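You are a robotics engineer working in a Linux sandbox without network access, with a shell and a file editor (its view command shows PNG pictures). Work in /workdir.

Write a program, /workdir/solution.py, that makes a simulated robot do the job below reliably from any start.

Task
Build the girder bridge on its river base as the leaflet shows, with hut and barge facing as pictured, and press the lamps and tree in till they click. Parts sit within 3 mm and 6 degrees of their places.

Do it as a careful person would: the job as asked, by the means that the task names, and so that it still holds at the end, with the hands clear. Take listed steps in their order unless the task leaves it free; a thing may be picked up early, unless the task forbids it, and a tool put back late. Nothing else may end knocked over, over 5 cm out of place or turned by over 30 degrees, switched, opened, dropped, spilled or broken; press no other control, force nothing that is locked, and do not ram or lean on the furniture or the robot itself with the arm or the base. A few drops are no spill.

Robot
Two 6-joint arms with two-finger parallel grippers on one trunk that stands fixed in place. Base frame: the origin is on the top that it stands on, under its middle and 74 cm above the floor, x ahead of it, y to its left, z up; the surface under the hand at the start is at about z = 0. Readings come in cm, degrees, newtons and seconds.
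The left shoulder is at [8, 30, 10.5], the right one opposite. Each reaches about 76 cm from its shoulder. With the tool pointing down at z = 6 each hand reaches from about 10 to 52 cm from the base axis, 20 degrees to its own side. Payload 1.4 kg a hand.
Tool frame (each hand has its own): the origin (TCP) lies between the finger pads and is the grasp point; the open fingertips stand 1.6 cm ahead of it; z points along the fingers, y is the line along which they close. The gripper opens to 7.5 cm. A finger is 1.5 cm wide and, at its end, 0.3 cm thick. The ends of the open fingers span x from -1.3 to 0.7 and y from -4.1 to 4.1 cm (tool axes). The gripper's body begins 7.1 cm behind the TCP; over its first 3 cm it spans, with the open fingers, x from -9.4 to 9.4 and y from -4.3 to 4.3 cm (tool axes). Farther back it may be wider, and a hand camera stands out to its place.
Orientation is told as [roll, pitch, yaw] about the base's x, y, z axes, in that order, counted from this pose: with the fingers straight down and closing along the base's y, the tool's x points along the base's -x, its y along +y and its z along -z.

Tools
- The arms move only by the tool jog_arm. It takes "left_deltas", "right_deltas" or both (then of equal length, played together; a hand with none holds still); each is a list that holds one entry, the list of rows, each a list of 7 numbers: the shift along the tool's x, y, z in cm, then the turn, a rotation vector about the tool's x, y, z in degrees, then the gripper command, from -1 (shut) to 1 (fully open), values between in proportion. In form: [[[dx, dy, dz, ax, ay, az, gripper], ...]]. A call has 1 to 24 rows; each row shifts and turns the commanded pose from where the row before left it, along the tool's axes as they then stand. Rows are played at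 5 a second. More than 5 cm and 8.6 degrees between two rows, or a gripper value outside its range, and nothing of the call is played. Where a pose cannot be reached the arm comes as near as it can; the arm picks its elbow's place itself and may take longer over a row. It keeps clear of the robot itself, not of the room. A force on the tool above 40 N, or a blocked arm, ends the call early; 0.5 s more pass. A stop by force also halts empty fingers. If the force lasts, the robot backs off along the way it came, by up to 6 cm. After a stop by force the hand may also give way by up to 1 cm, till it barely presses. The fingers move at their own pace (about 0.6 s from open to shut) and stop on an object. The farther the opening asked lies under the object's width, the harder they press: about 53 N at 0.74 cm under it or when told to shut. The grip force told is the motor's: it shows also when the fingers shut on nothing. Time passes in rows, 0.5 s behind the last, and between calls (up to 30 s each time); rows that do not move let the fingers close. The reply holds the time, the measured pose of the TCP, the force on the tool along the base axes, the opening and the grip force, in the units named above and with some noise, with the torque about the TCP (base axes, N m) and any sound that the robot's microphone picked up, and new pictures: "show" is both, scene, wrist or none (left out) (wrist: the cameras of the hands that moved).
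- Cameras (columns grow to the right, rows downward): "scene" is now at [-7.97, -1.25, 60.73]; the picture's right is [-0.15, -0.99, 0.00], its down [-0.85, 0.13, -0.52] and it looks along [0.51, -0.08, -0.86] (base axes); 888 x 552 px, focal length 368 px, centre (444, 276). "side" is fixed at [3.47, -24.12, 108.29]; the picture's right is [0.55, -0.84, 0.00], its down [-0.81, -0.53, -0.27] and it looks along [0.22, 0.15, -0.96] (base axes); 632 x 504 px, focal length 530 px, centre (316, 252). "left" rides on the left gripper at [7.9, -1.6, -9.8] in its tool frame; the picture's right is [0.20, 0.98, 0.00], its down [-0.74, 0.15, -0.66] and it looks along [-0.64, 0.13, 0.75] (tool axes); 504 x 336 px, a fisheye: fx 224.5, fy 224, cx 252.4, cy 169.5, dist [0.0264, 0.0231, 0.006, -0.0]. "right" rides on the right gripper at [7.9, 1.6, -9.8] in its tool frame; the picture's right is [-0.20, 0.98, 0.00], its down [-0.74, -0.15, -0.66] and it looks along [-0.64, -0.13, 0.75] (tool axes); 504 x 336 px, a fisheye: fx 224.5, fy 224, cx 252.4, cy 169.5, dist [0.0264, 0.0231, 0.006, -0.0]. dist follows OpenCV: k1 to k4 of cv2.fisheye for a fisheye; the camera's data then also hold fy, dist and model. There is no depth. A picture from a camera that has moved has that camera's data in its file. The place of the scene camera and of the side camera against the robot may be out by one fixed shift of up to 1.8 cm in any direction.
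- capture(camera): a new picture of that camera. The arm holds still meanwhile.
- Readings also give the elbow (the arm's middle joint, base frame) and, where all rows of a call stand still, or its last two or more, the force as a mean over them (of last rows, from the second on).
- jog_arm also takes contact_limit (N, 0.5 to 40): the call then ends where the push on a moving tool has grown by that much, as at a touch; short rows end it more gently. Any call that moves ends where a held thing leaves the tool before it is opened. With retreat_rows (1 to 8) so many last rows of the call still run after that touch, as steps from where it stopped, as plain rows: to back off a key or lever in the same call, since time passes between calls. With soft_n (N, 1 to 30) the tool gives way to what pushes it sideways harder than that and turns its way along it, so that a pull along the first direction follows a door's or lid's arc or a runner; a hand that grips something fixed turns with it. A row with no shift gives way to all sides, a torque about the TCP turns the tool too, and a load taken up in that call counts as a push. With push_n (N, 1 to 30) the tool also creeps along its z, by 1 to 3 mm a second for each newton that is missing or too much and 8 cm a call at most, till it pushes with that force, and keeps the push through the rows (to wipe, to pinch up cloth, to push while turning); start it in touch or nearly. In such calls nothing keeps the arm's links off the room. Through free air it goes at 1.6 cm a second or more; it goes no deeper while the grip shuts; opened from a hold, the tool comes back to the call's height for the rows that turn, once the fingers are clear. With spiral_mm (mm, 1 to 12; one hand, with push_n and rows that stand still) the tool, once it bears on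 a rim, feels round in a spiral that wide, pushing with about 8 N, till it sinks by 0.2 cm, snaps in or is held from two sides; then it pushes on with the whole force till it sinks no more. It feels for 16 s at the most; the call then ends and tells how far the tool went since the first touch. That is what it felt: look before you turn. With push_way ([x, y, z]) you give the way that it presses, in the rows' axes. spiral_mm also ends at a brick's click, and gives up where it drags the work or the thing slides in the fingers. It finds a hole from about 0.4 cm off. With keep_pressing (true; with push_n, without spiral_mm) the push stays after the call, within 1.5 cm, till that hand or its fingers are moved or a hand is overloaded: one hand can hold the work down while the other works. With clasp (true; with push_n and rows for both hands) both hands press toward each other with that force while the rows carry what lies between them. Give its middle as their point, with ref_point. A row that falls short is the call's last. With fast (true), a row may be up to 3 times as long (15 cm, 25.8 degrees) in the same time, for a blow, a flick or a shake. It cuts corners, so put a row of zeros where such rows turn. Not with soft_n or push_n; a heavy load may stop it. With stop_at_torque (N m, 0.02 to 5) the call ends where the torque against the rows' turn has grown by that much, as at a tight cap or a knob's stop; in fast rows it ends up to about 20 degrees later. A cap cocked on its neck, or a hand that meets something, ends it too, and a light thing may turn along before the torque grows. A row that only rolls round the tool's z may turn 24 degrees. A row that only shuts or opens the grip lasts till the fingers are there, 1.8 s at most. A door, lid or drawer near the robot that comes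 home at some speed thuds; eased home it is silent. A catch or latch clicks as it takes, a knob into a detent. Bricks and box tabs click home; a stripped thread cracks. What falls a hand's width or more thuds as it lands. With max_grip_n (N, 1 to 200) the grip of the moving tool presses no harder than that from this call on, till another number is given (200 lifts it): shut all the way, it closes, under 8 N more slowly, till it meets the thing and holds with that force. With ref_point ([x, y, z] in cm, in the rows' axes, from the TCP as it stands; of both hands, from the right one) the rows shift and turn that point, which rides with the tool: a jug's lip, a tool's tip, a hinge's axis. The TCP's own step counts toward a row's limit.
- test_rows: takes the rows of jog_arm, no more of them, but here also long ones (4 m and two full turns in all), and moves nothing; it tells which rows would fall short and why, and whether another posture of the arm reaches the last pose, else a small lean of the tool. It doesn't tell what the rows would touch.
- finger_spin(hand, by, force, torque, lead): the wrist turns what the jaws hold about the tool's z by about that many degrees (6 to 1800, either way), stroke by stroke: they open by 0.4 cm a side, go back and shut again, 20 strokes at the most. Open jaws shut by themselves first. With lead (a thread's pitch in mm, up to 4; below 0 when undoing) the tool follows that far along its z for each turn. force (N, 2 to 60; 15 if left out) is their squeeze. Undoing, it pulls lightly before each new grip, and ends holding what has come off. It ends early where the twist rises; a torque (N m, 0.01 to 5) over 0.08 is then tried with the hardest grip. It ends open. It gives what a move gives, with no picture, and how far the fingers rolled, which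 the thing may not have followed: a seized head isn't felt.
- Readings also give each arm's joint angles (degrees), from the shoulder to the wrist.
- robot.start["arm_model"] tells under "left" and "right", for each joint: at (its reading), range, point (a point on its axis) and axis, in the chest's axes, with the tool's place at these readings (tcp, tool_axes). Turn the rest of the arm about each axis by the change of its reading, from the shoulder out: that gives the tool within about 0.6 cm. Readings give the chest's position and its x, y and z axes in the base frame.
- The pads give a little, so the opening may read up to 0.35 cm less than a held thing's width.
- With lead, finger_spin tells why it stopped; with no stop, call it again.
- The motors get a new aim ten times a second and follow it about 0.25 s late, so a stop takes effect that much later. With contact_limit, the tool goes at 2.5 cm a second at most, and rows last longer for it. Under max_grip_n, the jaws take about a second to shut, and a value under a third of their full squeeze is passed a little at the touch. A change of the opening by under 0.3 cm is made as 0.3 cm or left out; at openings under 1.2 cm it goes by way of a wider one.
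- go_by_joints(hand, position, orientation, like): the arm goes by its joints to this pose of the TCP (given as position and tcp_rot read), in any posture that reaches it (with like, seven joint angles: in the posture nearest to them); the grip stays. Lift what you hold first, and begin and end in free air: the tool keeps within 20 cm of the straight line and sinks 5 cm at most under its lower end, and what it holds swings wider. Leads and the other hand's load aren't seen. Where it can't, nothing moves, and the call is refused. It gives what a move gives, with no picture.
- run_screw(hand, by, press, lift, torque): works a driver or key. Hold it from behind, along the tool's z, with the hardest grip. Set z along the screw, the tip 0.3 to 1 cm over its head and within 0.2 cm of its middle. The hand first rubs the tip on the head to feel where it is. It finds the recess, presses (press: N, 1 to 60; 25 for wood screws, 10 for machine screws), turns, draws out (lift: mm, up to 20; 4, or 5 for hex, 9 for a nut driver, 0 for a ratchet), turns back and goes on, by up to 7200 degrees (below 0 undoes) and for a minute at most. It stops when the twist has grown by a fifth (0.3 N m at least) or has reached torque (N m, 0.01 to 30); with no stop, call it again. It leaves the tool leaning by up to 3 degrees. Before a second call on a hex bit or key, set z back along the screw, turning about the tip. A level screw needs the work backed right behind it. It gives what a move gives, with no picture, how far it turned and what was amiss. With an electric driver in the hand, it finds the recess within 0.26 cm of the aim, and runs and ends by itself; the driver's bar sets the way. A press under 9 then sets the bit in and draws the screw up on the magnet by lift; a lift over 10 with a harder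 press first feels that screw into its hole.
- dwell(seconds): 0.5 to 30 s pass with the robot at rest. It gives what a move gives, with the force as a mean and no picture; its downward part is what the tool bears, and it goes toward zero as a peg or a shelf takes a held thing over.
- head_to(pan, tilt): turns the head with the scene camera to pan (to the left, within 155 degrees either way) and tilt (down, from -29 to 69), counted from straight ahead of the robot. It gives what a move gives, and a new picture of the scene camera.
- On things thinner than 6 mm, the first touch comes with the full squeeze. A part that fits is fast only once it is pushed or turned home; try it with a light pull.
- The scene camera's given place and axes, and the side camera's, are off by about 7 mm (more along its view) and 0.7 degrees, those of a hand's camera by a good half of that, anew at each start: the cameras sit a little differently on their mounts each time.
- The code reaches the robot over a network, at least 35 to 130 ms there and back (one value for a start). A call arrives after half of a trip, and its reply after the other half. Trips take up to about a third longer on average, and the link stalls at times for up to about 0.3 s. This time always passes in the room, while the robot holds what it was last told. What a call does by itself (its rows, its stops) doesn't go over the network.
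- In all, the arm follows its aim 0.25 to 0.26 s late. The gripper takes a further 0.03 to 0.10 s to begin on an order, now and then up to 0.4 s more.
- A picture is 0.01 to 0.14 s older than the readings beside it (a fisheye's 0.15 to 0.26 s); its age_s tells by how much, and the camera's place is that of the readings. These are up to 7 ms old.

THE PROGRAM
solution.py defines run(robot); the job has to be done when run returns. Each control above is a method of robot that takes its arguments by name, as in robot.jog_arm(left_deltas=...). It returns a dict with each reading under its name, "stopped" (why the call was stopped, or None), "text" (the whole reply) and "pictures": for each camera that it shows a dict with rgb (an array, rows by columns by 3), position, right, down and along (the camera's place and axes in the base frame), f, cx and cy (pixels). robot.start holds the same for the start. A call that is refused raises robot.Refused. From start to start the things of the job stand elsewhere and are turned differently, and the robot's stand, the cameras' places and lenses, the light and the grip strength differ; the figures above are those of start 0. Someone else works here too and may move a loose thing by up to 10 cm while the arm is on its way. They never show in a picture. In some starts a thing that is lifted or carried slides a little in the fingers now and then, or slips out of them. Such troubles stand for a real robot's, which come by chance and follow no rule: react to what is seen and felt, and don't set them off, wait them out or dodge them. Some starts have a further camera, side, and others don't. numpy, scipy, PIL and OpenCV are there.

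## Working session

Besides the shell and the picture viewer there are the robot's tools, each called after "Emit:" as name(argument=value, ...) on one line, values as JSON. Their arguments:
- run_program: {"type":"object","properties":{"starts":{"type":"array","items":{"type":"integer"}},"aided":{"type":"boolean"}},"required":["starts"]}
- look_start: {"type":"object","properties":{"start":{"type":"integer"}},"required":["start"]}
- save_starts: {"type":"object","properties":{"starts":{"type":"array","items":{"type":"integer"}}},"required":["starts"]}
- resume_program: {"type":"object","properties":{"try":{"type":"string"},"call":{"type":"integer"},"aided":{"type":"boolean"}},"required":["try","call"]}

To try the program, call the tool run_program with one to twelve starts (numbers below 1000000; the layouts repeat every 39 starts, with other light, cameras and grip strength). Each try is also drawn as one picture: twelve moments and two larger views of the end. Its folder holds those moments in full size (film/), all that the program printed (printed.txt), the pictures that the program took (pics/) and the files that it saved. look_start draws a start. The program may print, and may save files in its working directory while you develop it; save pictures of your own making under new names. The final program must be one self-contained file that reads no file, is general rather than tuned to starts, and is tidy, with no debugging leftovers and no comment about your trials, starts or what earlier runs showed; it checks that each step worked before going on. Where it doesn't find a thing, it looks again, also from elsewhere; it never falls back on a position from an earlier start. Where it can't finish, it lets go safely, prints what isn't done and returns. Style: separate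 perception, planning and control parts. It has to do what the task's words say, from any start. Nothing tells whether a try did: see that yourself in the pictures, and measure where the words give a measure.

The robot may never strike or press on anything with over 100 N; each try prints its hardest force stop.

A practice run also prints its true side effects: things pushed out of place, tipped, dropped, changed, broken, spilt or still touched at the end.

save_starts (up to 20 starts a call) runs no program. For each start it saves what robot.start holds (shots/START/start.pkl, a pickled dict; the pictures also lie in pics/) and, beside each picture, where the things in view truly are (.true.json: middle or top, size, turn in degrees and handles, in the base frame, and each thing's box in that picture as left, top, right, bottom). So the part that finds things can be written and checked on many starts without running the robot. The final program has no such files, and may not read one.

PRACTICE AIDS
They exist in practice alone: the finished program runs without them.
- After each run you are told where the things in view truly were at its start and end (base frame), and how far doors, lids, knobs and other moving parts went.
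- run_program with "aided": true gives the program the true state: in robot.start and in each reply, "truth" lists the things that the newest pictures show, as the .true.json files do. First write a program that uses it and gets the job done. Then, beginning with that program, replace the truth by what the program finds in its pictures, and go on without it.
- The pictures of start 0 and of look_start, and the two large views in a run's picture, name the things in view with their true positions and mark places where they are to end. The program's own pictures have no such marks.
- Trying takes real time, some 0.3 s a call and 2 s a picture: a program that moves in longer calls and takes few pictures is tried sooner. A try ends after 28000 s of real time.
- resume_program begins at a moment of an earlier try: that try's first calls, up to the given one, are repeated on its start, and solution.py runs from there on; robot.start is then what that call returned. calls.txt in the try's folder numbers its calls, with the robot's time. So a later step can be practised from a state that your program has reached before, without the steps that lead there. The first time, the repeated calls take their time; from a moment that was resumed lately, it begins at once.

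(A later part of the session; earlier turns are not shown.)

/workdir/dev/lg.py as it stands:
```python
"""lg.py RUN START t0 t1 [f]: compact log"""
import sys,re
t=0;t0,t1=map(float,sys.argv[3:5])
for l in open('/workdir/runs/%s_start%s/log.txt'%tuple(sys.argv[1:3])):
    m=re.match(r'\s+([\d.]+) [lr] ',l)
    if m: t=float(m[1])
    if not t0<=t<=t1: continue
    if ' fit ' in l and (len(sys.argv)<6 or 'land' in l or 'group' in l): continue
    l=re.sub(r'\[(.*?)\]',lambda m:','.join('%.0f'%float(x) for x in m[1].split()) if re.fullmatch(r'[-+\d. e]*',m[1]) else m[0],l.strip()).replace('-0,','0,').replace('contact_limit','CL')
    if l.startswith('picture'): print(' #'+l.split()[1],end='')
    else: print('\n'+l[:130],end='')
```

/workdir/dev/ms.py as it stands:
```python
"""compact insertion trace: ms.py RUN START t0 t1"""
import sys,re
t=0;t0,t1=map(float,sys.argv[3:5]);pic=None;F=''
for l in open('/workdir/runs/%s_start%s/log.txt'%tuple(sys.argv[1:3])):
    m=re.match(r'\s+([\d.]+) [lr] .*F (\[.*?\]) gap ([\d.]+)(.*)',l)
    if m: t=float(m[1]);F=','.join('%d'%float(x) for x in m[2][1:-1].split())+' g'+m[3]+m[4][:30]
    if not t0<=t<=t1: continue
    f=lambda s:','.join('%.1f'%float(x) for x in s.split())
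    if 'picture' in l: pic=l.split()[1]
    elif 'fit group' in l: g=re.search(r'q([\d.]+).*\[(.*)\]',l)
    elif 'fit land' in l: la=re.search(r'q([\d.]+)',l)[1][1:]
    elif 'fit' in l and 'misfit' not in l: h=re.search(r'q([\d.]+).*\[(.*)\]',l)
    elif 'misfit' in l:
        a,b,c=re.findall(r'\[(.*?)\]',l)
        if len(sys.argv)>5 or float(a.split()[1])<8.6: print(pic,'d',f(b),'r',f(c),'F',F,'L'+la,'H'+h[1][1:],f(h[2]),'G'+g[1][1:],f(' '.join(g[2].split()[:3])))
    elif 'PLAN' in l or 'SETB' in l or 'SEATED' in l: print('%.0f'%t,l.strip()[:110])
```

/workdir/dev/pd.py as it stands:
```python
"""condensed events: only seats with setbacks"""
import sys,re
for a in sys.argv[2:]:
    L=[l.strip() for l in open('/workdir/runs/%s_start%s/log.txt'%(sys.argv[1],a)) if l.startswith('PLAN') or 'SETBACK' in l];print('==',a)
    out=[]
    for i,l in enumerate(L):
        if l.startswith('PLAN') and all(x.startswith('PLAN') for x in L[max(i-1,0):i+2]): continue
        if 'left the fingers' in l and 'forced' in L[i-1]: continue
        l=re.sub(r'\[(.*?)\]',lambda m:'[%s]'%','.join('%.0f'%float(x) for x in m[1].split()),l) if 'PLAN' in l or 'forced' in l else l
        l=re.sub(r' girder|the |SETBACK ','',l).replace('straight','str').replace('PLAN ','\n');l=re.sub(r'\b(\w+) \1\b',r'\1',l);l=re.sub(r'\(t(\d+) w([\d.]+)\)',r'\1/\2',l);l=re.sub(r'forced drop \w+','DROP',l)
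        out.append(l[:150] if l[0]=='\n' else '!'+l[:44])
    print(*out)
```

Emit:
run_program(starts=[176,185,187,188,192,193,194,228,230,200,209,213])

```text
start 176: the program ran to its end; ended at 1605 s after 834 calls; force stops 0; side effects: none; picture: runs/016_start176/film.png
truly, at the start (base frame, cm): stone abutment middle [56.1, -34.1, 4.4], turned -110.0 degrees; pier footing middle [37.0, -43.5, 2.2], turned 126.0 degrees; brick pier middle [14.6, -24.9, 2.9], turned -168.0 degrees; stone abutment middle [55.9, -47.6, 4.4], turned 40.0 degrees; pier footing middle [44.0, -29.8, 2.2], turned -69.0 degrees; brick pier middle [24.7, -37.9, 3.8], turned -58.0 degrees; track deck middle [17.1, 9.0, 1.2], turned 35.0 degrees; straight girder middle [25.7, 30.2, 2.5], turned -90.0 degrees; straight girder middle [37.1, 30.2, 2.5], turned -90.0 degrees; track deck middle [26.7, -5.0, 1.6], turned -90.0 degrees; bowed girder middle [29.5, 30.2, 3.1], turned -90.0 degrees; bowed girder middle [40.9, 30.2, 3.1], turned -90.0 degrees; track deck middle [26.9, -22.4, 1.6], turned -109.0 degrees; straight girder middle [33.3, 30.2, 2.5], turned -90.0 degrees; straight girder middle [44.7, 30.2, 2.5], turned -90.0 degrees; lineside hut middle [31.1, 16.8, 3.0], turned 171.0 degrees
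truly, at the end (base frame, cm): stone abutment middle [45.0, 12.3, 6.3], turned -90.0 degrees; pier footing middle [45.0, -10.6, 3.2], turned 90.0 degrees; brick pier middle [45.1, -10.6, 6.6], turned 90.0 degrees; stone abutment middle [45.1, -22.4, 6.3], turned 90.0 degrees; pier footing middle [45.0, 0.5, 3.2], turned -90.0 degrees; brick pier middle [45.1, 0.5, 6.6], turned -90.0 degrees; track deck middle [45.0, 6.0, 9.3], turned 91.0 degrees; straight girder middle [47.4, -16.1, 10.4], turned -90.0 degrees; straight girder middle [47.3, 6.0, 10.4], turned 91.0 degrees; track deck middle [45.1, -5.1, 9.3], turned -90.0 degrees; bowed girder middle [42.7, -5.1, 11.0], turned 90.0 degrees; bowed girder middle [47.4, -5.1, 11.0], turned -90.0 degrees; track deck middle [45.1, -16.1, 9.3], turned 90.0 degrees; straight girder middle [42.7, 5.9, 10.4], turned 91.0 degrees; straight girder middle [42.8, -16.1, 10.4], turned -90.0 degrees; lineside hut middle [37.7, 11.5, 4.0], turned -89.0 degrees
The bridge is built.

start 185: the program ran to its end; ended at 1452 s after 731 calls; force stops 0; side effects: none; picture: runs/016_start185/film.png
truly, at the start (base frame, cm): stone abutment middle [53.9, -6.7, 4.9], turned -34.0 degrees; pier footing middle [23.2, -19.5, 1.8], turned -131.0 degrees; brick pier middle [7.4, 6.6, 2.9], turned -155.0 degrees; stone abutment middle [40.4, -10.5, 5.3], turned 64.0 degrees; pier footing middle [31.7, -4.4, 2.2], turned 100.0 degrees; brick pier middle [31.9, -12.4, 3.8], turned 74.0 degrees; track deck middle [17.2, 46.5, 1.2], turned 46.0 degrees; straight girder middle [25.7, 60.2, 2.5], turned -90.0 degrees; straight girder middle [37.1, 60.2, 2.5], turned -90.0 degrees; track deck middle [25.9, 29.4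, 1.6], turned 119.0 degrees; bowed girder middle [29.5, 60.2, 3.1], turned -90.0 degrees; bowed girder middle [40.9, 60.2, 3.1], turned -90.0 degrees; track deck middle [27.2, 6.6, 1.6], turned 53.0 degrees; straight girder middle [33.3, 60.2, 2.5], turned -90.0 degrees; straight girder middle [44.7, 60.2, 2.5], turned -90.0 degrees; lineside hut middle [28.8, 43.3, 3.0], turned -45.0 degrees
truly, at the end (base frame, cm): stone abutment middle [44.8, 7.7, 6.3], turned 90.0 degrees; pier footing middle [44.9, 19.5, 3.2], turned -90.0 degrees; brick pier middle [44.9, 19.5, 6.6], turned -90.0 degrees; stone abutment middle [44.8, 42.3, 6.3], turned -90.0 degrees; pier footing middle [44.8, 30.5, 3.2], turned -90.0 degrees; brick pier middle [44.8, 30.4, 6.6], turned 90.0 degrees; track deck middle [44.8, 24.9, 9.3], turned 91.0 degrees; straight girder middle [47.1, 36.0, 10.4], turned 90.0 degrees; straight girder middle [42.5, 36.0, 10.4], turned 90.0 degrees; track deck middle [44.8, 36.0, 9.3], turned 90.0 degrees; bowed girder middle [47.2, 24.9, 11.0], turned -89.0 degrees; bowed girder middle [42.5, 24.8, 11.0], turned 90.0 degrees; track deck middle [44.9, 13.9, 9.3], turned -90.0 degrees; straight girder middle [47.2, 14.0, 10.4], turned -90.0 degrees; straight girder middle [42.5, 13.9, 10.4], turned 90.0 degrees; lineside hut middle [37.5, 41.5, 4.0], turned -91.0 degrees
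The bridge is built.

start 187: the program ran to its end; ended at 1425 s after 728 calls; force stops 0; side effects: none; picture: runs/016_start187/film.png
truly, at the start (base frame, cm): stone abutment middle [31.1, -55.2, 4.8], turned 169.0 degrees; pier footing middle [57.4, -39.7, 1.3], turned 18.0 degrees; brick pier middle [22.1, -38.9, 3.8], turned 70.0 degrees; stone abutment middle [49.2, -47.9, 5.3], turned -16.0 degrees; pier footing middle [30.6, -37.0, 2.2], turned 51.0 degrees; brick pier middle [22.6, -32.3, 3.8], turned 113.0 degrees; track deck middle [19.7, -3.3, 1.4], turned -166.0 degrees; straight girder middle [25.7, 25.2, 2.5], turned -90.0 degrees; straight girder middle [37.1, 25.2, 2.5], turned -90.0 degrees; track deck middle [9.1, 14.7, 0.7], turned 30.0 degrees; bowed girder middle [29.5, 25.2, 3.1], turned -90.0 degrees; bowed girder middle [40.9, 25.2, 3.1], turned -90.0 degrees; track deck middle [26.1, -16.1, 1.6], turned 126.0 degrees; straight girder middle [33.3, 25.2, 2.5], turned -90.0 degrees; straight girder middle [44.7, 25.2, 2.5], turned -90.0 degrees; lineside hut middle [58.0, 18.9, 2.1], turned 76.0 degrees
truly, at the end (base frame, cm): stone abutment middle [44.9, 7.4, 6.3], turned -90.0 degrees; pier footing middle [44.9, -15.4, 3.2], turned 90.0 degrees; brick pier middle [44.9, -4.5, 6.6], turned 90.0 degrees; stone abutment middle [44.8, -27.2, 6.3], turned 90.0 degrees; pier footing middle [44.9, -4.4, 3.2], turned 90.0 degrees; brick pier middle [44.9, -15.5, 6.6], turned 90.0 degrees; track deck middle [44.9, 1.0, 9.3], turned 90.0 degrees; straight girder middle [47.3, 1.0, 10.4], turned -90.0 degrees; straight girder middle [47.2, -20.9, 10.4], turned -90.0 degrees; track deck middle [44.8, -20.9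, 9.3], turned -90.0 degrees; bowed girder middle [47.3, -10.0, 11.0], turned -90.0 degrees; bowed girder middle [42.6, -10.0, 11.0], turned -90.0 degrees; track deck middle [44.9, -10.0, 9.3], turned -90.0 degrees; straight girder middle [42.5, 1.0, 10.4], turned 90.0 degrees; straight girder middle [42.5, -20.9, 10.4], turned -90.0 degrees; lineside hut middle [37.6, 6.5, 4.0], turned -90.0 degrees
The bridge is built.

start 188: the program ran to its end; ended at 2865 s after 1081 calls; force stops 0; side effects: none; picture: runs/016_start188/film.png
truly, at the start (base frame, cm): stone abutment middle [11.2, -18.3, 4.4], turned -141.0 degrees; pier footing middle [25.8, -32.0, 2.2], turned 130.0 degrees; brick pier middle [19.9, -46.4, 2.9], turned 113.0 degrees; stone abutment middle [47.0, -45.3, 4.4], turned -86.0 degrees; pier footing middle [35.4, -28.3, 2.2], turned -89.0 degrees; brick pier middle [51.7, -25.6, 3.8], turned 34.0 degrees; track deck middle [15.9, 9.5, 1.1], turned 123.0 degrees; straight girder middle [25.7, 35.2, 2.5], turned -90.0 degrees; straight girder middle [37.1, 35.2, 2.5], turned -90.0 degrees; track deck middle [26.7, 0.0, 1.6], turned -90.0 degrees; bowed girder middle [29.5, 35.2, 3.1], turned -90.0 degrees; bowed girder middle [40.9, 35.2, 3.1], turned -90.0 degrees; track deck middle [26.0, -13.4, 1.6], turned -159.0 degrees; straight girder middle [33.3, 35.2, 2.5], turned -90.0 degrees; straight girder middle [44.7, 35.2, 2.5], turned -90.0 degrees; lineside hut middle [31.3, 21.2, 3.0], turned 178.0 degrees
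truly, at the end (base frame, cm): stone abutment middle [44.8, 17.3, 6.3], turned -90.0 degrees; pier footing middle [44.8, -5.6, 3.2], turned 90.0 degrees; brick pier middle [44.8, 5.4, 6.6], turned 90.0 degrees; stone abutment middle [44.8, -17.3, 6.3], turned 90.0 degrees; pier footing middle [44.8, 5.5, 3.2], turned -90.0 degrees; brick pier middle [44.8, -5.6, 6.6], turned 90.0 degrees; track deck middle [44.8, 10.9, 9.3], turned -90.0 degrees; straight girder middle [47.2, 10.9, 10.4], turned -90.0 degrees; straight girder middle [42.4, 10.9, 10.4], turned -90.0 degrees; track deck middle [44.8, -11.0, 9.3], turned 90.0 degrees; bowed girder middle [47.2, -0.2, 11.0], turned -90.0 degrees; bowed girder middle [42.5, -0.3, 11.5], turned -90.0 degrees; track deck middle [44.8, -0.1, 9.3], turned 90.0 degrees; straight girder middle [47.2, -11.0, 10.4], turned -91.0 degrees; straight girder middle [42.5, -11.1, 10.4], turned -91.0 degrees; lineside hut middle [31.3, 21.2, 3.0], turned 178.0 degrees
Not done: front middle bowed girder, barge, hut, left lamp, right lamp, tree

start 192: the program ran to its end; ended at 1932 s after 845 calls; force stops 0; side effects: none; picture: runs/016_start192/film.png
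truly, at the start (base frame, cm): stone abutment middle [33.7, -50.1, 5.3], turned 12.0 degrees; pier footing middle [28.8, -37.3, 2.2], turned -84.0 degrees; brick pier middle [37.2, -40.3, 3.8], turned -170.0 degrees; stone abutment middle [42.8, -54.2, 5.3], turned 2.0 degrees; pier footing middle [53.1, -56.1, 2.0], turned -54.0 degrees; brick pier middle [29.5, -23.7, 3.8], turned 46.0 degrees; track deck middle [16.9, 9.7, 1.2], turned 175.0 degrees; straight girder middle [25.7, 20.2, 2.5], turned -90.0 degrees; straight girder middle [37.1, 20.2, 2.5], turned -90.0 degrees; track deck middle [16.0, 0.2, 1.1], turned -176.0 degrees; bowed girder middle [29.5, 20.2, 3.1], turned -90.0 degrees; bowed girder middle [40.9, 20.2, 3.1], turned -90.0 degrees; track deck middle [12.8, -57.1, 0.7], turned 18.0 degrees; straight girder middle [33.3, 20.2, 2.5], turned -90.0 degrees; straight girder middle [44.7, 20.2, 2.5], turned -90.0 degrees; lineside hut middle [30.4, -16.0, 3.0], turned -144.0 degrees
truly, at the end (base frame, cm): stone abutment middle [44.9, 2.4, 6.3], turned -90.0 degrees; pier footing middle [44.9, -9.5, 3.2], turned -90.0 degrees; brick pier middle [44.8, -20.4, 6.6], turned -90.0 degrees; stone abutment middle [44.9, -32.2, 6.3], turned 90.0 degrees; pier footing middle [44.9, -20.4, 3.2], turned 90.0 degrees; brick pier middle [44.9, -9.4, 6.6], turned 90.0 degrees; track deck middle [44.8, -14.9, 9.3], turned -90.0 degrees; straight girder middle [42.5, -25.9, 10.4], turned -90.0 degrees; straight girder middle [47.2, -25.9, 10.4], turned -90.0 degrees; track deck middle [44.9, -3.9, 9.3], turned 90.0 degrees; bowed girder middle [47.2, -14.9, 11.0], turned -90.0 degrees; bowed girder middle [42.5, -14.9, 11.0], turned -90.0 degrees; track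 deck middle [44.9, -25.9, 9.3], turned 90.0 degrees; straight girder middle [47.3, -3.9, 10.4], turned -90.0 degrees; straight girder middle [42.5, -3.9, 10.4], turned -90.0 degrees; lineside hut middle [37.6, 1.6, 4.0], turned -90.0 degrees
The bridge is built.

start 193: the program ran to its end; ended at 1397 s after 697 calls; force stops 0; side effects: none; picture: runs/016_start193/film.png
truly, at the start (base frame, cm): stone abutment middle [35.4, -42.3, 5.3], turned 114.0 degrees; pier footing middle [44.7, -34.5, 2.2], turned -46.0 degrees; brick pier middle [26.3, -41.7, 3.8], turned -138.0 degrees; stone abutment middle [63.6, -35.1, 4.4], turned 78.0 degrees; pier footing middle [26.1, -23.7, 2.2], turned 49.0 degrees; brick pier middle [12.4, -21.8, 2.9], turned -10.0 degrees; track deck middle [17.4, 4.9, 1.2], turned 114.0 degrees; straight girder middle [25.7, 30.2, 2.5], turned -90.0 degrees; straight girder middle [37.1, 30.2, 2.5], turned -90.0 degrees; track deck middle [26.7, -5.0, 1.6], turned -90.0 degrees; bowed girder middle [29.5, 30.2, 3.1], turned -90.0 degrees; bowed girder middle [40.9, 30.2, 3.1], turned -90.0 degrees; track deck middle [9.7, -45.3, 0.7], turned 106.0 degrees; straight girder middle [33.3, 30.2, 2.5], turned -90.0 degrees; straight girder middle [44.7, 30.2, 2.5], turned -90.0 degrees; lineside hut middle [41.3, 19.4, 3.0], turned -176.0 degrees
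truly, at the end (base frame, cm): stone abutment middle [44.9, 12.4, 6.3], turned -90.0 degrees; pier footing middle [44.9, -10.4, 3.2], turned -90.0 degrees; brick pier middle [44.8, 0.6, 6.6], turned -90.0 degrees; stone abutment middle [44.9, -22.2, 6.3], turned 90.0 degrees; pier footing middle [44.9, 0.6, 3.2], turned 91.0 degrees; brick pier middle [44.9, -10.4, 6.6], turned -91.0 degrees; track deck middle [44.9, 6.2, 9.3], turned 90.0 degrees; straight girder middle [47.2, -16.0, 10.4], turned -91.0 degrees; straight girder middle [47.2, 6.2, 10.4], turned -90.0 degrees; track deck middle [44.9, -16.0, 9.3], turned 89.0 degrees; bowed girder middle [42.6, -4.9, 11.0], turned -90.0 degrees; bowed girder middle [47.2, -5.0, 11.0], turned -90.0 degrees; track deck middle [44.9, -4.9, 9.3], turned 90.0 degrees; straight girder middle [42.5, 6.1, 10.4], turned 90.0 degrees; straight girder middle [42.5, -16.0, 10.4], turned -91.0 degrees; lineside hut middle [37.6, 11.6, 4.0], turned -90.0 degrees
The bridge is built.

start 194: the program ran to its end; ended at 1487 s after 729 calls; force stops 0; side effects: none; picture: runs/016_start194/film.png
truly, at the start (base frame, cm): stone abutment middle [17.2, -21.2, 4.4], turned 106.0 degrees; pier footing middle [27.4, -34.7, 2.2], turned 88.0 degrees; brick pier middle [32.6, -51.3, 2.9], turned 99.0 degrees; stone abutment middle [29.4, -24.3, 5.3], turned -103.0 degrees; pier footing middle [43.5, -49.6, 1.8], turned -130.0 degrees; brick pier middle [11.1, -48.4, 2.9], turned 43.0 degrees; track deck middle [18.0, 13.7, 1.2], turned -115.0 degrees; straight girder middle [25.7, 30.2, 2.5], turned -90.0 degrees; straight girder middle [37.1, 30.2, 2.5], turned -90.0 degrees; track deck middle [26.6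, -6.9, 1.6], turned -116.0 degrees; bowed girder middle [29.5, 30.2, 3.1], turned -90.0 degrees; bowed girder middle [40.9, 30.2, 3.1], turned -90.0 degrees; track deck middle [54.1, -34.5, 1.3], turned -116.0 degrees; straight girder middle [33.3, 30.2, 2.5], turned -90.0 degrees; straight girder middle [44.7, 30.2, 2.5], turned -90.0 degrees; lineside hut middle [41.9, 20.4, 3.0], turned -87.0 degrees
truly, at the end (base frame, cm): stone abutment middle [44.8, -22.3, 6.3], turned 90.0 degrees; pier footing middle [44.8, 0.5, 3.2], turned 90.0 degrees; brick pier middle [44.8, 0.4, 6.6], turned 90.0 degrees; stone abutment middle [44.8, 12.3, 6.3], turned -90.0 degrees; pier footing middle [44.8, -10.5, 3.2], turned -90.0 degrees; brick pier middle [44.9, -10.6, 6.6], turned 90.0 degrees; track deck middle [44.8, 6.0, 9.3], turned -90.0 degrees; straight girder middle [47.1, 6.0, 10.4], turned -90.0 degrees; straight girder middle [42.4, 6.0, 10.4], turned 90.0 degrees; track deck middle [44.8, -16.1, 9.3], turned 90.0 degrees; bowed girder middle [42.5, -5.1, 11.0], turned -90.0 degrees; bowed girder middle [47.2, -5.2, 11.0], turned -90.0 degrees; track deck middle [44.8, -5.1, 9.3], turned -90.0 degrees; straight girder middle [39.3, -16.0, 3.1], turned -91.0 degrees; straight girder middle [47.2, -16.1, 10.4], turned -91.0 degrees; lineside hut middle [37.5, 11.5, 4.0], turned -90.0 degrees
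Not done: front right straight girder, right lamp, tree

start 228: the program ran to its end; ended at 1266 s after 639 calls; force stops 0; side effects: none; picture: runs/016_start228/film.png
truly, at the start (base frame, cm): stone abutment middle [16.0, -6.0, 2.2], turned -177.0 degrees; pier footing middle [32.5, -3.6, 2.2], turned -36.0 degrees; brick pier middle [16.0, 8.9, 2.9], turned 105.0 degrees; stone abutment middle [63.7, -1.9, 4.4], turned 117.0 degrees; pier footing middle [43.2, -19.6, 1.8], turned 164.0 degrees; brick pier middle [51.2, -13.1, 3.8], turned -144.0 degrees; track deck middle [23.7, 38.2, 1.6], turned -159.0 degrees; straight girder middle [25.7, 60.2, 2.5], turned -90.0 degrees; straight girder middle [37.1, 60.2, 2.5], turned -90.0 degrees; track deck middle [26.7, 25.0, 1.6], turned -90.0 degrees; bowed girder middle [29.5, 60.2, 3.1], turned -90.0 degrees; bowed girder middle [40.9, 60.2, 3.1], turned -90.0 degrees; track deck middle [27.7, 7.2, 1.6], turned -75.0 degrees; straight girder middle [33.3, 60.2, 2.5], turned -90.0 degrees; straight girder middle [44.7, 60.2, 2.5], turned -90.0 degrees; lineside hut middle [11.2, 53.4, 2.1], turned 94.0 degrees
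truly, at the end (base frame, cm): stone abutment middle [44.8, 42.4, 6.3], turned -90.0 degrees; pier footing middle [44.8, 30.5, 3.2], turned -90.0 degrees; brick pier middle [44.8, 30.5, 6.6], turned 90.0 degrees; stone abutment middle [44.8, 7.7, 6.3], turned 90.0 degrees; pier footing middle [44.9, 19.5, 3.2], turned 90.0 degrees; brick pier middle [44.9, 19.5, 6.6], turned -91.0 degrees; track deck middle [44.8, 14.0, 9.3], turned -90.0 degrees; straight girder middle [47.1, 36.0, 10.4], turned 90.0 degrees; straight girder middle [47.2, 14.0, 10.4], turned -90.0 degrees; track deck middle [44.8, 25.0, 9.3], turned -90.0 degrees; bowed girder middle [47.2, 25.0, 11.0], turned -90.0 degrees; bowed girder middle [42.5, 25.1, 11.0], turned 90.0 degrees; track deck middle [44.8, 36.1, 9.3], turned -90.0 degrees; straight girder middle [42.4, 36.0, 10.4], turned 90.0 degrees; straight girder middle [42.4, 14.0, 10.4], turned 90.0 degrees; lineside hut middle [37.6, 41.6, 4.0], turned -90.0 degrees
The bridge is built.

start 230: the program ran to its end; ended at 2302 s after 1323 calls; force stops 0; side effects: none; picture: runs/016_start230/film.png
truly, at the start (base frame, cm): stone abutment middle [42.2, -60.5, 4.8], turned 137.0 degrees; pier footing middle [18.9, -44.3, 1.8], turned 87.0 degrees; brick pier middle [22.9, -60.7, 2.9], turned -128.0 degrees; stone abutment middle [21.4, -32.7, 5.3], turned 26.0 degrees; pier footing middle [44.5, -50.7, 2.2], turned 54.0 degrees; brick pier middle [33.2, -60.4, 1.2], turned 81.0 degrees; track deck middle [12.3, -4.9, 0.7], turned -59.0 degrees; straight girder middle [25.7, 20.2, 2.5], turned -90.0 degrees; straight girder middle [37.1, 20.2, 2.5], turned -90.0 degrees; track deck middle [27.8, -19.0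, 1.6], turned -104.0 degrees; bowed girder middle [29.5, 20.2, 3.1], turned -90.0 degrees; bowed girder middle [40.9, 20.2, 3.1], turned -90.0 degrees; track deck middle [57.0, -48.8, 0.7], turned 97.0 degrees; straight girder middle [33.3, 20.2, 2.5], turned -90.0 degrees; straight girder middle [44.7, 20.2, 2.5], turned -90.0 degrees; lineside hut middle [21.1, 24.1, 3.0], turned 74.0 degrees
truly, at the end (base frame, cm): stone abutment middle [44.9, 2.4, 6.3], turned -90.0 degrees; pier footing middle [44.9, -20.5, 3.2], turned -90.0 degrees; brick pier middle [45.0, -9.5, 6.6], turned -90.0 degrees; stone abutment middle [45.0, -32.3, 6.3], turned 90.0 degrees; pier footing middle [44.9, -9.4, 3.2], turned 90.0 degrees; brick pier middle [45.0, -20.5, 6.6], turned 90.0 degrees; track deck middle [45.0, -15.0, 9.3], turned -90.0 degrees; straight girder middle [47.3, -3.9, 10.4], turned -90.0 degrees; straight girder middle [47.3, -26.1, 10.4], turned -91.0 degrees; track deck middle [44.9, -3.9, 9.3], turned -90.0 degrees; bowed girder middle [47.3, -15.1, 11.0], turned -91.0 degrees; bowed girder middle [42.6, -15.0, 11.0], turned -91.0 degrees; track deck middle [45.0, -26.0, 9.3], turned -90.0 degrees; straight girder middle [42.6, -3.9, 10.4], turned -90.0 degrees; straight girder middle [42.6, -26.0, 10.4], turned -90.0 degrees; lineside hut middle [37.6, 1.5, 4.0], turned -90.0 degrees
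The bridge is built.

start 200: the program ran to its end; ended at 1476 s after 688 calls; force stops 0; side effects: none; picture: runs/016_start200/film.png
truly, at the start (base frame, cm): stone abutment middle [51.4, -1.5, 5.3], turned -81.0 degrees; pier footing middle [36.5, -0.1, 2.2], turned 64.0 degrees; brick pier middle [17.4, -19.4, 1.2], turned -10.0 degrees; stone abutment middle [33.5, -11.5, 5.3], turned -122.0 degrees; pier footing middle [44.6, -20.4, 1.3], turned 47.0 degrees; brick pier middle [48.0, -10.5, 3.8], turned -111.0 degrees; track deck middle [7.1, 51.2, 0.7], turned 99.0 degrees; straight girder middle [25.7, 60.2, 2.5], turned -90.0 degrees; straight girder middle [37.1, 60.2, 2.5], turned -90.0 degrees; track deck middle [24.9, 40.6, 1.6], turned 33.0 degrees; bowed girder middle [29.5, 60.2, 3.1], turned -90.0 degrees; bowed girder middle [40.9, 60.2, 3.1], turned -90.0 degrees; track deck middle [21.7, -5.0, 1.6], turned 168.0 degrees; straight girder middle [33.3, 60.2, 2.5], turned -90.0 degrees; straight girder middle [44.7, 60.2, 2.5], turned -90.0 degrees; lineside hut middle [27.9, 28.3, 3.0], turned 103.0 degrees
truly, at the end (base frame, cm): stone abutment middle [44.9, 7.6, 6.3], turned 90.0 degrees; pier footing middle [44.9, 30.4, 3.2], turned 90.0 degrees; brick pier middle [44.9, 19.5, 6.6], turned -90.0 degrees; stone abutment middle [44.8, 42.2, 6.3], turned -90.0 degrees; pier footing middle [44.9, 19.5, 3.2], turned 90.0 degrees; brick pier middle [44.9, 30.5, 6.6], turned -91.0 degrees; track deck middle [45.0, 13.9, 9.3], turned 90.0 degrees; straight girder middle [47.2, 36.0, 10.4], turned 90.0 degrees; straight girder middle [47.3, 13.9, 10.4], turned -90.0 degrees; track deck middle [44.9, 24.9,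 9.3], turned 90.0 degrees; bowed girder middle [47.2, 24.9, 11.0], turned -90.0 degrees; bowed girder middle [42.5, 24.9, 11.0], turned 90.0 degrees; track deck middle [44.8, 36.0, 9.3], turned -90.0 degrees; straight girder middle [42.5, 36.0, 10.4], turned 90.0 degrees; straight girder middle [42.6, 14.0, 10.4], turned 90.0 degrees; lineside hut middle [37.5, 41.4, 4.0], turned -90.0 degrees
The bridge is built.

start 209: the program ran to its end; ended at 1455 s after 718 calls; force stops 0; side effects: none; picture: runs/016_start209/film.png
truly, at the start (base frame, cm): stone abutment middle [26.5, -43.5, 5.3], turned 72.0 degrees; pier footing middle [18.2, -50.6, 1.3], turned 23.0 degrees; brick pier middle [35.2, -61.4, 2.9], turned 133.0 degrees; stone abutment middle [39.2, -52.0, 5.3], turned 112.0 degrees; pier footing middle [53.3, -56.6, 1.9], turned 53.0 degrees; brick pier middle [14.2, -34.7, 2.9], turned -62.0 degrees; track deck middle [13.4, -3.1, 0.7], turned -24.0 degrees; straight girder middle [25.7, 20.2, 2.5], turned -90.0 degrees; straight girder middle [37.1, 20.2, 2.5], turned -90.0 degrees; track deck middle [27.3, -13.1, 1.6], turned -117.0 degrees; bowed girder middle [29.5, 20.2, 3.1], turned -90.0 degrees; bowed girder middle [40.9, 20.2, 3.1], turned -90.0 degrees; track deck middle [23.0, -32.3, 1.6], turned 99.0 degrees; straight girder middle [33.3, 20.2, 2.5], turned -90.0 degrees; straight girder middle [44.7, 20.2, 2.5], turned -90.0 degrees; lineside hut middle [28.6, 4.8, 3.0], turned 147.0 degrees
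truly, at the end (base frame, cm): stone abutment middle [44.9, -32.2, 6.3], turned 91.0 degrees; pier footing middle [44.9, -9.4, 3.2], turned 90.0 degrees; brick pier middle [44.9, -9.4, 6.6], turned 90.0 degrees; stone abutment middle [44.9, 2.4, 6.3], turned -90.0 degrees; pier footing middle [44.9, -20.4, 3.2], turned 90.0 degrees; brick pier middle [44.9, -20.4, 6.6], turned -90.0 degrees; track deck middle [44.9, -14.8, 9.3], turned -90.0 degrees; straight girder middle [42.6, -3.8, 10.4], turned -90.0 degrees; straight girder middle [47.2, -25.9, 10.4], turned -90.0 degrees; track deck middle [44.9, -25.9, 9.3], turned 90.0 degrees; bowed girder middle [47.2, -14.7, 11.0], turned -90.0 degrees; bowed girder middle [42.6, -14.8, 11.0], turned -90.0 degrees; track deck middle [44.9, -3.8, 9.3], turned 90.0 degrees; straight girder middle [47.3, -3.8, 10.4], turned -89.0 degrees; straight girder middle [42.6, -25.8, 10.4], turned -90.0 degrees; lineside hut middle [37.5, 1.6, 4.0], turned -90.0 degrees
The bridge is built.

start 213: the program ran to its end; ended at 1352 s after 672 calls; force stops 0; side effects: none; picture: runs/016_start213/film.png
truly, at the start (base frame, cm): stone abutment middle [50.7, -40.4, 5.3], turned -101.0 degrees; pier footing middle [28.1, -49.6, 2.2], turned 16.0 degrees; brick pier middle [12.6, -43.8, 1.2], turned 155.0 degrees; stone abutment middle [34.4, -41.2, 5.3], turned -176.0 degrees; pier footing middle [29.5, -27.9, 2.2], turned -153.0 degrees; brick pier middle [15.8, -55.2, 2.9], turned -43.0 degrees; track deck middle [10.0, -3.6, 0.7], turned 79.0 degrees; straight girder middle [25.7, 20.2, 2.5], turned -90.0 degrees; straight girder middle [37.1, 20.2, 2.5], turned -90.0 degrees; track deck middle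 [27.4, -19.7, 1.6], turned -178.0 degrees; bowed girder middle [29.5, 20.2, 3.1], turned -90.0 degrees; bowed girder middle [40.9, 20.2, 3.1], turned -90.0 degrees; track deck middle [22.3, -30.3, 1.6], turned 85.0 degrees; straight girder middle [33.3, 20.2, 2.5], turned -90.0 degrees; straight girder middle [44.7, 20.2, 2.5], turned -90.0 degrees; lineside hut middle [29.0, -0.4, 3.0], turned -17.0 degrees
truly, at the end (base frame, cm): stone abutment middle [44.9, 2.4, 6.3], turned -90.0 degrees; pier footing middle [44.8, -20.5, 3.2], turned 90.0 degrees; brick pier middle [44.8, -20.4, 6.6], turned 90.0 degrees; stone abutment middle [44.9, -32.2, 6.3], turned 90.0 degrees; pier footing middle [44.9, -9.5, 3.2], turned -90.0 degrees; brick pier middle [44.8, -9.4, 6.6], turned 90.0 degrees; track deck middle [44.9, -25.9, 9.3], turned -90.0 degrees; straight girder middle [47.2, -4.0, 10.4], turned -90.0 degrees; straight girder middle [42.5, -25.9, 10.4], turned -90.0 degrees; track deck middle [44.8, -4.0, 9.3], turned 90.0 degrees; bowed girder middle [47.2, -14.8, 11.0], turned -90.0 degrees; bowed girder middle [42.5, -14.8, 11.0], turned -90.0 degrees; track deck middle [44.8, -14.9, 9.3], turned -90.0 degrees; straight girder middle [47.2, -25.8, 10.4], turned -89.0 degrees; straight girder middle [42.5, -4.0, 10.4], turned -90.0 degrees; lineside hut middle [37.6, 1.5, 4.0], turned -90.0 degrees
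The bridge is built.
```

```bash
cd /workdir/dev; python pd.py 016 188 194 176 185 187 192 193 228 230 200 209 213 | cut -c1-200
```

```text
== 188

right deck [-15,0,2] t1 4.2 r10/5.8 r10/5.8 t=688 !deck has left fingers 
right deck [-15,0,2] t0 4.1 r0/5.8 r0/5.8 t=716 
front right str [3,35,2] t4 8.2 l32/0.7 l30/0.7 t=957 !str is not clearly seen in hand 
front right str [0,-11,12] t3 6.8 held l30/0.8 t=1004 !str is not clearly seen in hand 
front right str [0,-11,12] t4 10.8 held l30/0.8 t=1012 
front middle bowed [-1,35,3] t1 2.0 l29/0.7 l30/0.7 t=1085 !bowed does not rest where it was put !part is not to be found !part is not to be found !part is not to be found 
barge [11,42,2] t13 8.0 l19/2.2 l30/2.2 r10/2.2 r10/2.2 t=2821 !barge is not where it was !cap !cap
== 194

right abutment [-25,-16,4] t0 0.4 r0/5.6 r0/5.6 t=339 !abutment does not come up 
right abutment [-26,-22,2] t90 13.9 l32/5.6 l*71/5.6 r*68/5.6 r10/5.6 t=398 
right pier [-31,-43,3] t0 1.8 r10/2.8 r10/2.8 t=522 !pier has left fingers 
right pier [-24,-48,1] t84 11.6 r34/5.0 r50/5.0 r10/2.8 r10/2.8 t=580 
front right str [-8,35,2] t4 11.1 l35/0.7 l36/0.7 t=1001 !str is not clearly seen in hand 
front right str [0,-11,12] t7 8.9 held l35/0.8 t=1041 !str does not rest where it was put !there is no way to bring part there !there is no way to bring part there !there is no way to bring part there
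rear middle bowed [-1,35,3] t3 5.5 l37/0.7 l40/0.7 t=1188 
left lamp [-16,26,5] t1 1.8 l1/1.4 l0/1.4 t=1372 !there is no way to bring part there !there is no way to bring part there !there is no way to bring part there !there is no way to bring part there !th
== 176

right footing [-5,-38,2] t2 1.1 r2/5.6 r0/5.6 t=203 !footing is not where it was 
right footing [2,-38,2] t1 1.5 r10/3.0 r10/3.0 t=241 
right pier [-27,-20,3] t2 5.9 r21/5.0 r20/5.0 t=404 !pier has slid in fingers 
right pier [-27,-20,8] t0 6.7 held r22/5.2 r10/2.8 r10/2.8 t=423 
front right str [3,35,2] t1 10.3 l41/0.7 l40/0.7 t=834 !a pose is out of reach 
front right str [0,-11,12] t3 10.3 held l39/0.8 t=931 
barge [16,35,2] t1 7.9 l15/2.2 l10/2.2 t=1137 !barge does not rest where it was put 
barge [-6,-0,4] t1 4.3 r11/2.2 r10/2.2 t=1240
== 185

barge [6,49,2] t2 13.1 l41/1.6 l40/1.6 t=967 !barge does not go in 
barge [-4,-0,9] t2 9.1 held l41/1.7 t=1081 !barge does not go in 
barge [-4,-0,8] t1 11.4 held l42/1.7 l0/2.2 l0/2.2 t=1146
== 187
!out of reach 
left footing [-11,-27,2] t1 1.2 r1/5.6 r0/5.6 t=192 !footing is not where it was 
left footing [-12,-32,2] t1 1.2 r1/5.6 r0/5.6 t=213 
right footing [16,-30,1] t0 3.1 r20/5.6 r20/5.6 t=265 !out of reach 
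right footing [16,-30,1] t0 5.3 r15/3.0 r10/3.0 t=269 !out of reach 
right footing [16,-30,1] t0 7.1 r20/5.6 r20/5.6 t=275
== 192

left abutment [-8,-35,5] t0 6.0 r0/4.4 r0/4.4 l20/4.4 l20/4.4 t=809 !abutment is not where it was 
left abutment [-11,-31,5] t0 6.0 r0/4.4 r0/4.4 l20/4.4 l20/4.4 t=834 
barge [14,31,2] t2 13.1 l9/2.2 l0/2.2 r10/2.2 r10/2.2 t=1523 !barge has slid in fingers 
barge [14,31,6] t1 9.7 held l11/2.3 r10/2.2 r10/2.2 t=1549 !barge does not rest where it was put 
barge [-4,-0,3] t7 7.7 r29/1.7 r35/1.7 t=1644
== 193

right pier [-30,-17,3] t0 10.2 r23/5.0 r20/5.0 t=424 !fingers have not closed well on pier 
right pier [-30,-17,3] t0 12.9 r15/5.0 r10/5.0 t=448 !fingers have not closed well on pier 
right pier [-30,-17,3] t0 13.3 r35/2.8 r35/2.8 r10/2.8 r10/2.8 t=470 !pier has slid in fingers 
right pier [-30,-17,7] t3 6.9 held r35/3.0 r10/2.8 r10/2.8 t=488 
barge [12,27,2] t13 9.4 l3/2.2 l10/2.2 t=1038 !out of reach 
barge [5,23,25] t12 9.7 held l12/2.3 r10/2.2 r10/2.2 t=1072
== 228

== 230

right pier [-9,-45,1] t84 12.7 r6/4.2 r7/4.2 l23/5.0 l60/5.0 t=417 !fingers have not closed well on pier 
right pier [-9,-45,1] t83 13.8 r3/5.0 r3/5.0 l28/5.0 l55/5.0 t=441 
front right str [3,35,2] t4 12.5 l41/0.7 l*80/0.7 r*96/0.7 r30/0.7 t=892 !str does not go in 
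front right str [0,-11,14] t3 6.0 held r31/0.8 t=1077 !str does not go in 
front right str [0,-11,14] t3 7.1 held r33/0.8 t=1188 !str does not go in 
front right str [-0,-11,12] t10 9.9 held r30/0.8 t=1302 !str does not go in 
front right str [0,-11,12] t2 10.9 held r33/0.8 t=1415 !str does not go in 
front right str [0,-11,12] t10 13.0 held r32/0.8 t=1528 !str does not go in 
front right str [0,-11,14] t4 14.7 held r33/0.8 t=1647 !str does not go in 
front right str [-0,-11,12] t10 15.9 held r*73/0.8 l*67/0.7 l*61/0.7 r*114/0.7 r4/0.7 t=1767
== 200

rear right str [-5,36,2] t3 5.0 l3/0.7 l4/0.7 t=917 !hand has met something !out of reach 
rear right str [-5,36,3] t4 4.2 l10/0.7 l11/0.7 t=944 
tree [8,33,5] t0 1.5 l20/3.2 l20/3.2 t=1355 !tree has slid in fingers 
tree [-4,-16,11] t0 3.6 held l23/3.0 t=1399
== 209

hut [-13,20,3] t1 5.8 l33/3.7 l30/3.7 t=1186 !hut has slid in fingers 
hut [-14,20,8] t1 3.6 held l32/3.9 t=1204
== 213
```

```bash
cd /workdir/dev && python ms.py 016 188 1080 1200 all | cut -c1-140; python lg.py 016 188 1128 1200 f | grep -v fast | head -40; python ms.py 016 194 1000 1130 all | cut -c1-140
```

```text
1084 SEATED rear middle bowed girder
1084 PLAN front middle bowed girder bowed girder [-1.1 35.3  3. ] t1 2.0 l(t29 w0.7) l(t30 w0.7) t=1085
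203 d 0.3,4.4,8.9 r -0.9,3.0,0.0 F 4,-2,1 g0.61 L.59 H.39 -1.6,-0.0,-0.1,0.1,2.4,0.3 G.25 1.0,-1.2,0.3
204 d -1.4,-2.6,11.8 r -0.5,-1.1,-0.1 F 4,-3,2 g0.61 L.62 H.40 1.3,-0.1,2.1,0.2,-1.2,-0.1 G.22 0.1,-0.7,0.6
205 d 0.1,0.8,12.6 r 0.1,0.9,0.1 F 3,-2,1 g0.61 L.63 H.40 -3.4,0.3,0.7,0.7,3.1,0.7 G.26 0.2,-0.9,0.6
206 d -0.5,-2.0,7.5 r -0.1,-2.1,-0.2 F 1,0,5 g0.61 L.64 H.41 -2.2,0.0,-0.5,0.2,3.2,0.3 G.22 0.7,-0.7,0.4
207 d 1.3,4.8,8.6 r 0.0,2.7,0.4 F 1,0,0 g0.61 L.60 H.41 -3.0,-0.2,0.3,-0.1,3.1,0.4 G.25 1.5,-0.8,0.0
208 d 0.3,0.2,11.5 r 0.4,0.1,0.1 F 3,-2,1 g0.61 L.63 H.42 -1.4,-0.1,-0.1,0.2,2.3,0.2 G.26 0.5,-0.6,0.6
209 d -0.6,-3.4,6.8 r -0.2,-2.8,-0.0 F 2,0,6 g0.61 L.61 H.41 -1.6,-0.1,0.2,0.1,2.3,0.2 G.22 1.2,-0.6,-0.0
210 d 0.5,3.9,9.6 r 0.1,0.9,0.5 F 5,-2,2 g0.61 L.60 H.40 -2.4,-0.0,-0.3,0.2,3.1,0.3 G.24 1.3,-0.5,0.3
211 d -0.9,1.6,10.1 r -0.0,1.1,-0.0 F 4,-2,2 g0.61 L.59 H.38 -0.6,-0.1,0.3,0.0,1.5,0.1 G.23 0.9,-0.3,0.5
212 d 0.6,-1.4,13.5 r 0.1,0.6,-0.1 F 0,0,0 g0.61 L.63 H.43 -2.6,-0.1,0.1,0.2,3.0,0.3 G.27 0.5,-0.3,0.5
213 d -0.1,-0.3,10.0 r 0.0,0.1,0.1 F 4,-3,2 g0.61 L.62 H.41 -1.3,0.1,-0.1,0.3,2.3,0.3 G.24 0.4,-0.2,0.6
214 d -0.4,-0.9,5.9 r -0.2,-0.5,0.1 F 4,-2,5 g0.61 L.63 H.43 -1.8,-0.1,0.0,0.1,2.5,0.3 G.22 0.7,-0.1,0.3
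215 d -0.1,-1.7,5.0 r 0.2,-1.3,0.1 F 2,0,6 g0.61 L.62 H.43 -1.3,0.0,-0.2,0.3,2.3,0.1 G.23 1.2,-0.3,0.2
1159 UNSEATED front middle bowed girder
1170 UNSEATED front middle bowed girder
1173 UNSEATED front middle bowed girder
1183 UNSEATED front middle bowed girder
1183 SETBACK the bowed girder does not rest where it was put

1128.2 l 5 miss -1,-2,4 F 1,0,5 gap 0.61 #206
fit bowed girder q0.38 n96/0.44 0,0,1,0,0,-0
fit bowed girder q0.40 n95/0.47 0,0,1,0,0,0
fit bowed girder q0.40 n95/0.46 0,0,1,0,0,0
fit bowed girder q0.39 n96/0.45 0,0,1,0,0,0
fit bowed girder q0.41 n89/0.47 -2,0,0,0,3,0
misfit 2,6,9 -1,-2,8 0,-2,-0
1130.7 l 5 CL miss -1,-1,-1 F -4,2,-2 gap 0.61
1132.6 l 5 miss -1,0,-1 F 1,0,-0 gap 0.61 #207
fit bowed girder q0.38 n90/0.42 -1,0,0,0,2,0
fit bowed girder q0.38 n90/0.43 -1,0,0,0,2,0
fit bowed girder q0.38 n90/0.43 -1,0,0,0,2,0
fit bowed girder q0.40 n90/0.46 -3,0,0,0,3,0
fit bowed girder q0.40 n90/0.46 -3,0,0,0,3,0
fit bowed girder q0.41 n90/0.46 -3,0,0,0,3,0
fit bowed girder q0.41 n90/0.46 -3,0,0,0,3,0
fit bowed girder q0.41 n90/0.46 -3,0,0,0,3,0
fit bowed girder q0.40 n90/0.46 -3,0,0,0,3,0
fit bowed girder q0.41 n90/0.46 -3,0,0,0,3,0
fit bowed girder q0.41 n90/0.46 -3,0,0,0,3,0
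fit bowed girder q0.41 n90/0.46 -3,0,0,0,3,0
fit bowed girder q0.40 n90/0.46 -3,0,0,0,3,0
fit bowed girder q0.41 n90/0.46 -3,0,0,0,3,0
misfit 5,7,10 1,5,9 0,3,0
1135.8 l 7 miss 0,1,1 F 3,-2,1 gap 0.61 #208
fit bowed girder q0.42 n91/0.47 -1,0,0,0,2,0
fit bowed girder q0.42 n91/0.47 -1,0,0,0,2,0
fit bowed girder q0.42 n91/0.47 -1,0,0,0,2,0
misfit 0,11,12 0,0,11 0,0,0
1138.1 l 5 miss -2,-3,3 F 2,0,6 gap 0.61 #209
fit bowed girder q0.39 n96/0.45 0,0,1,0,0,0
fit bowed girder q0.40 n96/0.46 0,0,1,0,0,0
fit bowed girder q0.40 n96/0.46 0,0,1,0,0,0
fit bowed girder q0.41 n90/0.47 -2,0,0,0,2,0
fit bowed girder q0.41 n90/0.47 -2,0,0,0,2,0
misfit 3,5,8 -1,-3,7 0,-3,-0
1140.4 l 4 CL miss 0,-2,-1 F -3,1,-2 gap 0.61
1142.3 l 5 miss -1,2,-0 F 5,-2,2 gap 0.61 #210
fit bowed girder q0.39 n94/0.44 0,0,1,0,1,0
1037 SETBACK the straight girder is not clearly seen in the hand
1041 PLAN front right straight girder straight girder [  0.2 -11.   12.5] t7 8.9 held l(t35 w0.8) t=1041
169 d 0.6,-0.7,12.1 r 0.1,-0.6,0.4 F 2,-2,1 g0.59 L.57 H.29 1.3,2.9,-4.1,1.0,-4.3,-3.5 G.34 0.6,0.2,0.5
170 d -3.1,-0.7,12.0 r 0.2,1.0,-0.4 F 4,-4,2 g0.59 L.65 H.26 10.9,-0.8,-6.7,-0.2,-15.5,1.3 G.30 0.7,-0.3,0.6
171 d 0.2,0.9,11.7 r 0.1,-0.5,-0.0 F 5,-5,2 g0.59 L.61 H.38 0.5,2.1,-4.1,0.1,-3.8,-2.9 G.30 0.3,0.0,0.4
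172 d 0.5,-0.5,11.9 r -0.0,-0.2,0.1 F 4,-4,2 g0.59 L.62 H.33 0.8,0.6,2.1,-0.6,2.3,-1.2 G.31 0.4,0.1,0.3
173 d -0.4,0.6,3.2 r 0.6,-5.0,-2.1 F 2,-2,4 g0.59 L.61 H.35 2.8,2.0,-4.8,0.9,-5.5,-2.3 G.27 -0.4,-0.2,0.4
174 d -0.4,0.2,3.5 r 0.3,-4.1,-2.1 F 3,-2,6 g0.59 L.61 H.35 -1.1,1.3,0.8,0.8,1.5,-1.4 G.28 -0.6,-0.2,0.4
1066 UNSEATED front right straight girder
1074 UNSEATED front right straight girder
1090 UNSEATED front right straight girder
1098 UNSEATED front right straight girder
1098 SETBACK the straight girder does not rest where it was put
1120 SETBACK there is no way to bring the part there
1128 SETBACK there is no way to bring the part there
```

```bash
cd /workdir/dev && python rl.py 16_188:213,215zp,216,218z 16_194:167,172,174zp,175,177
```

```text
(no output)
```

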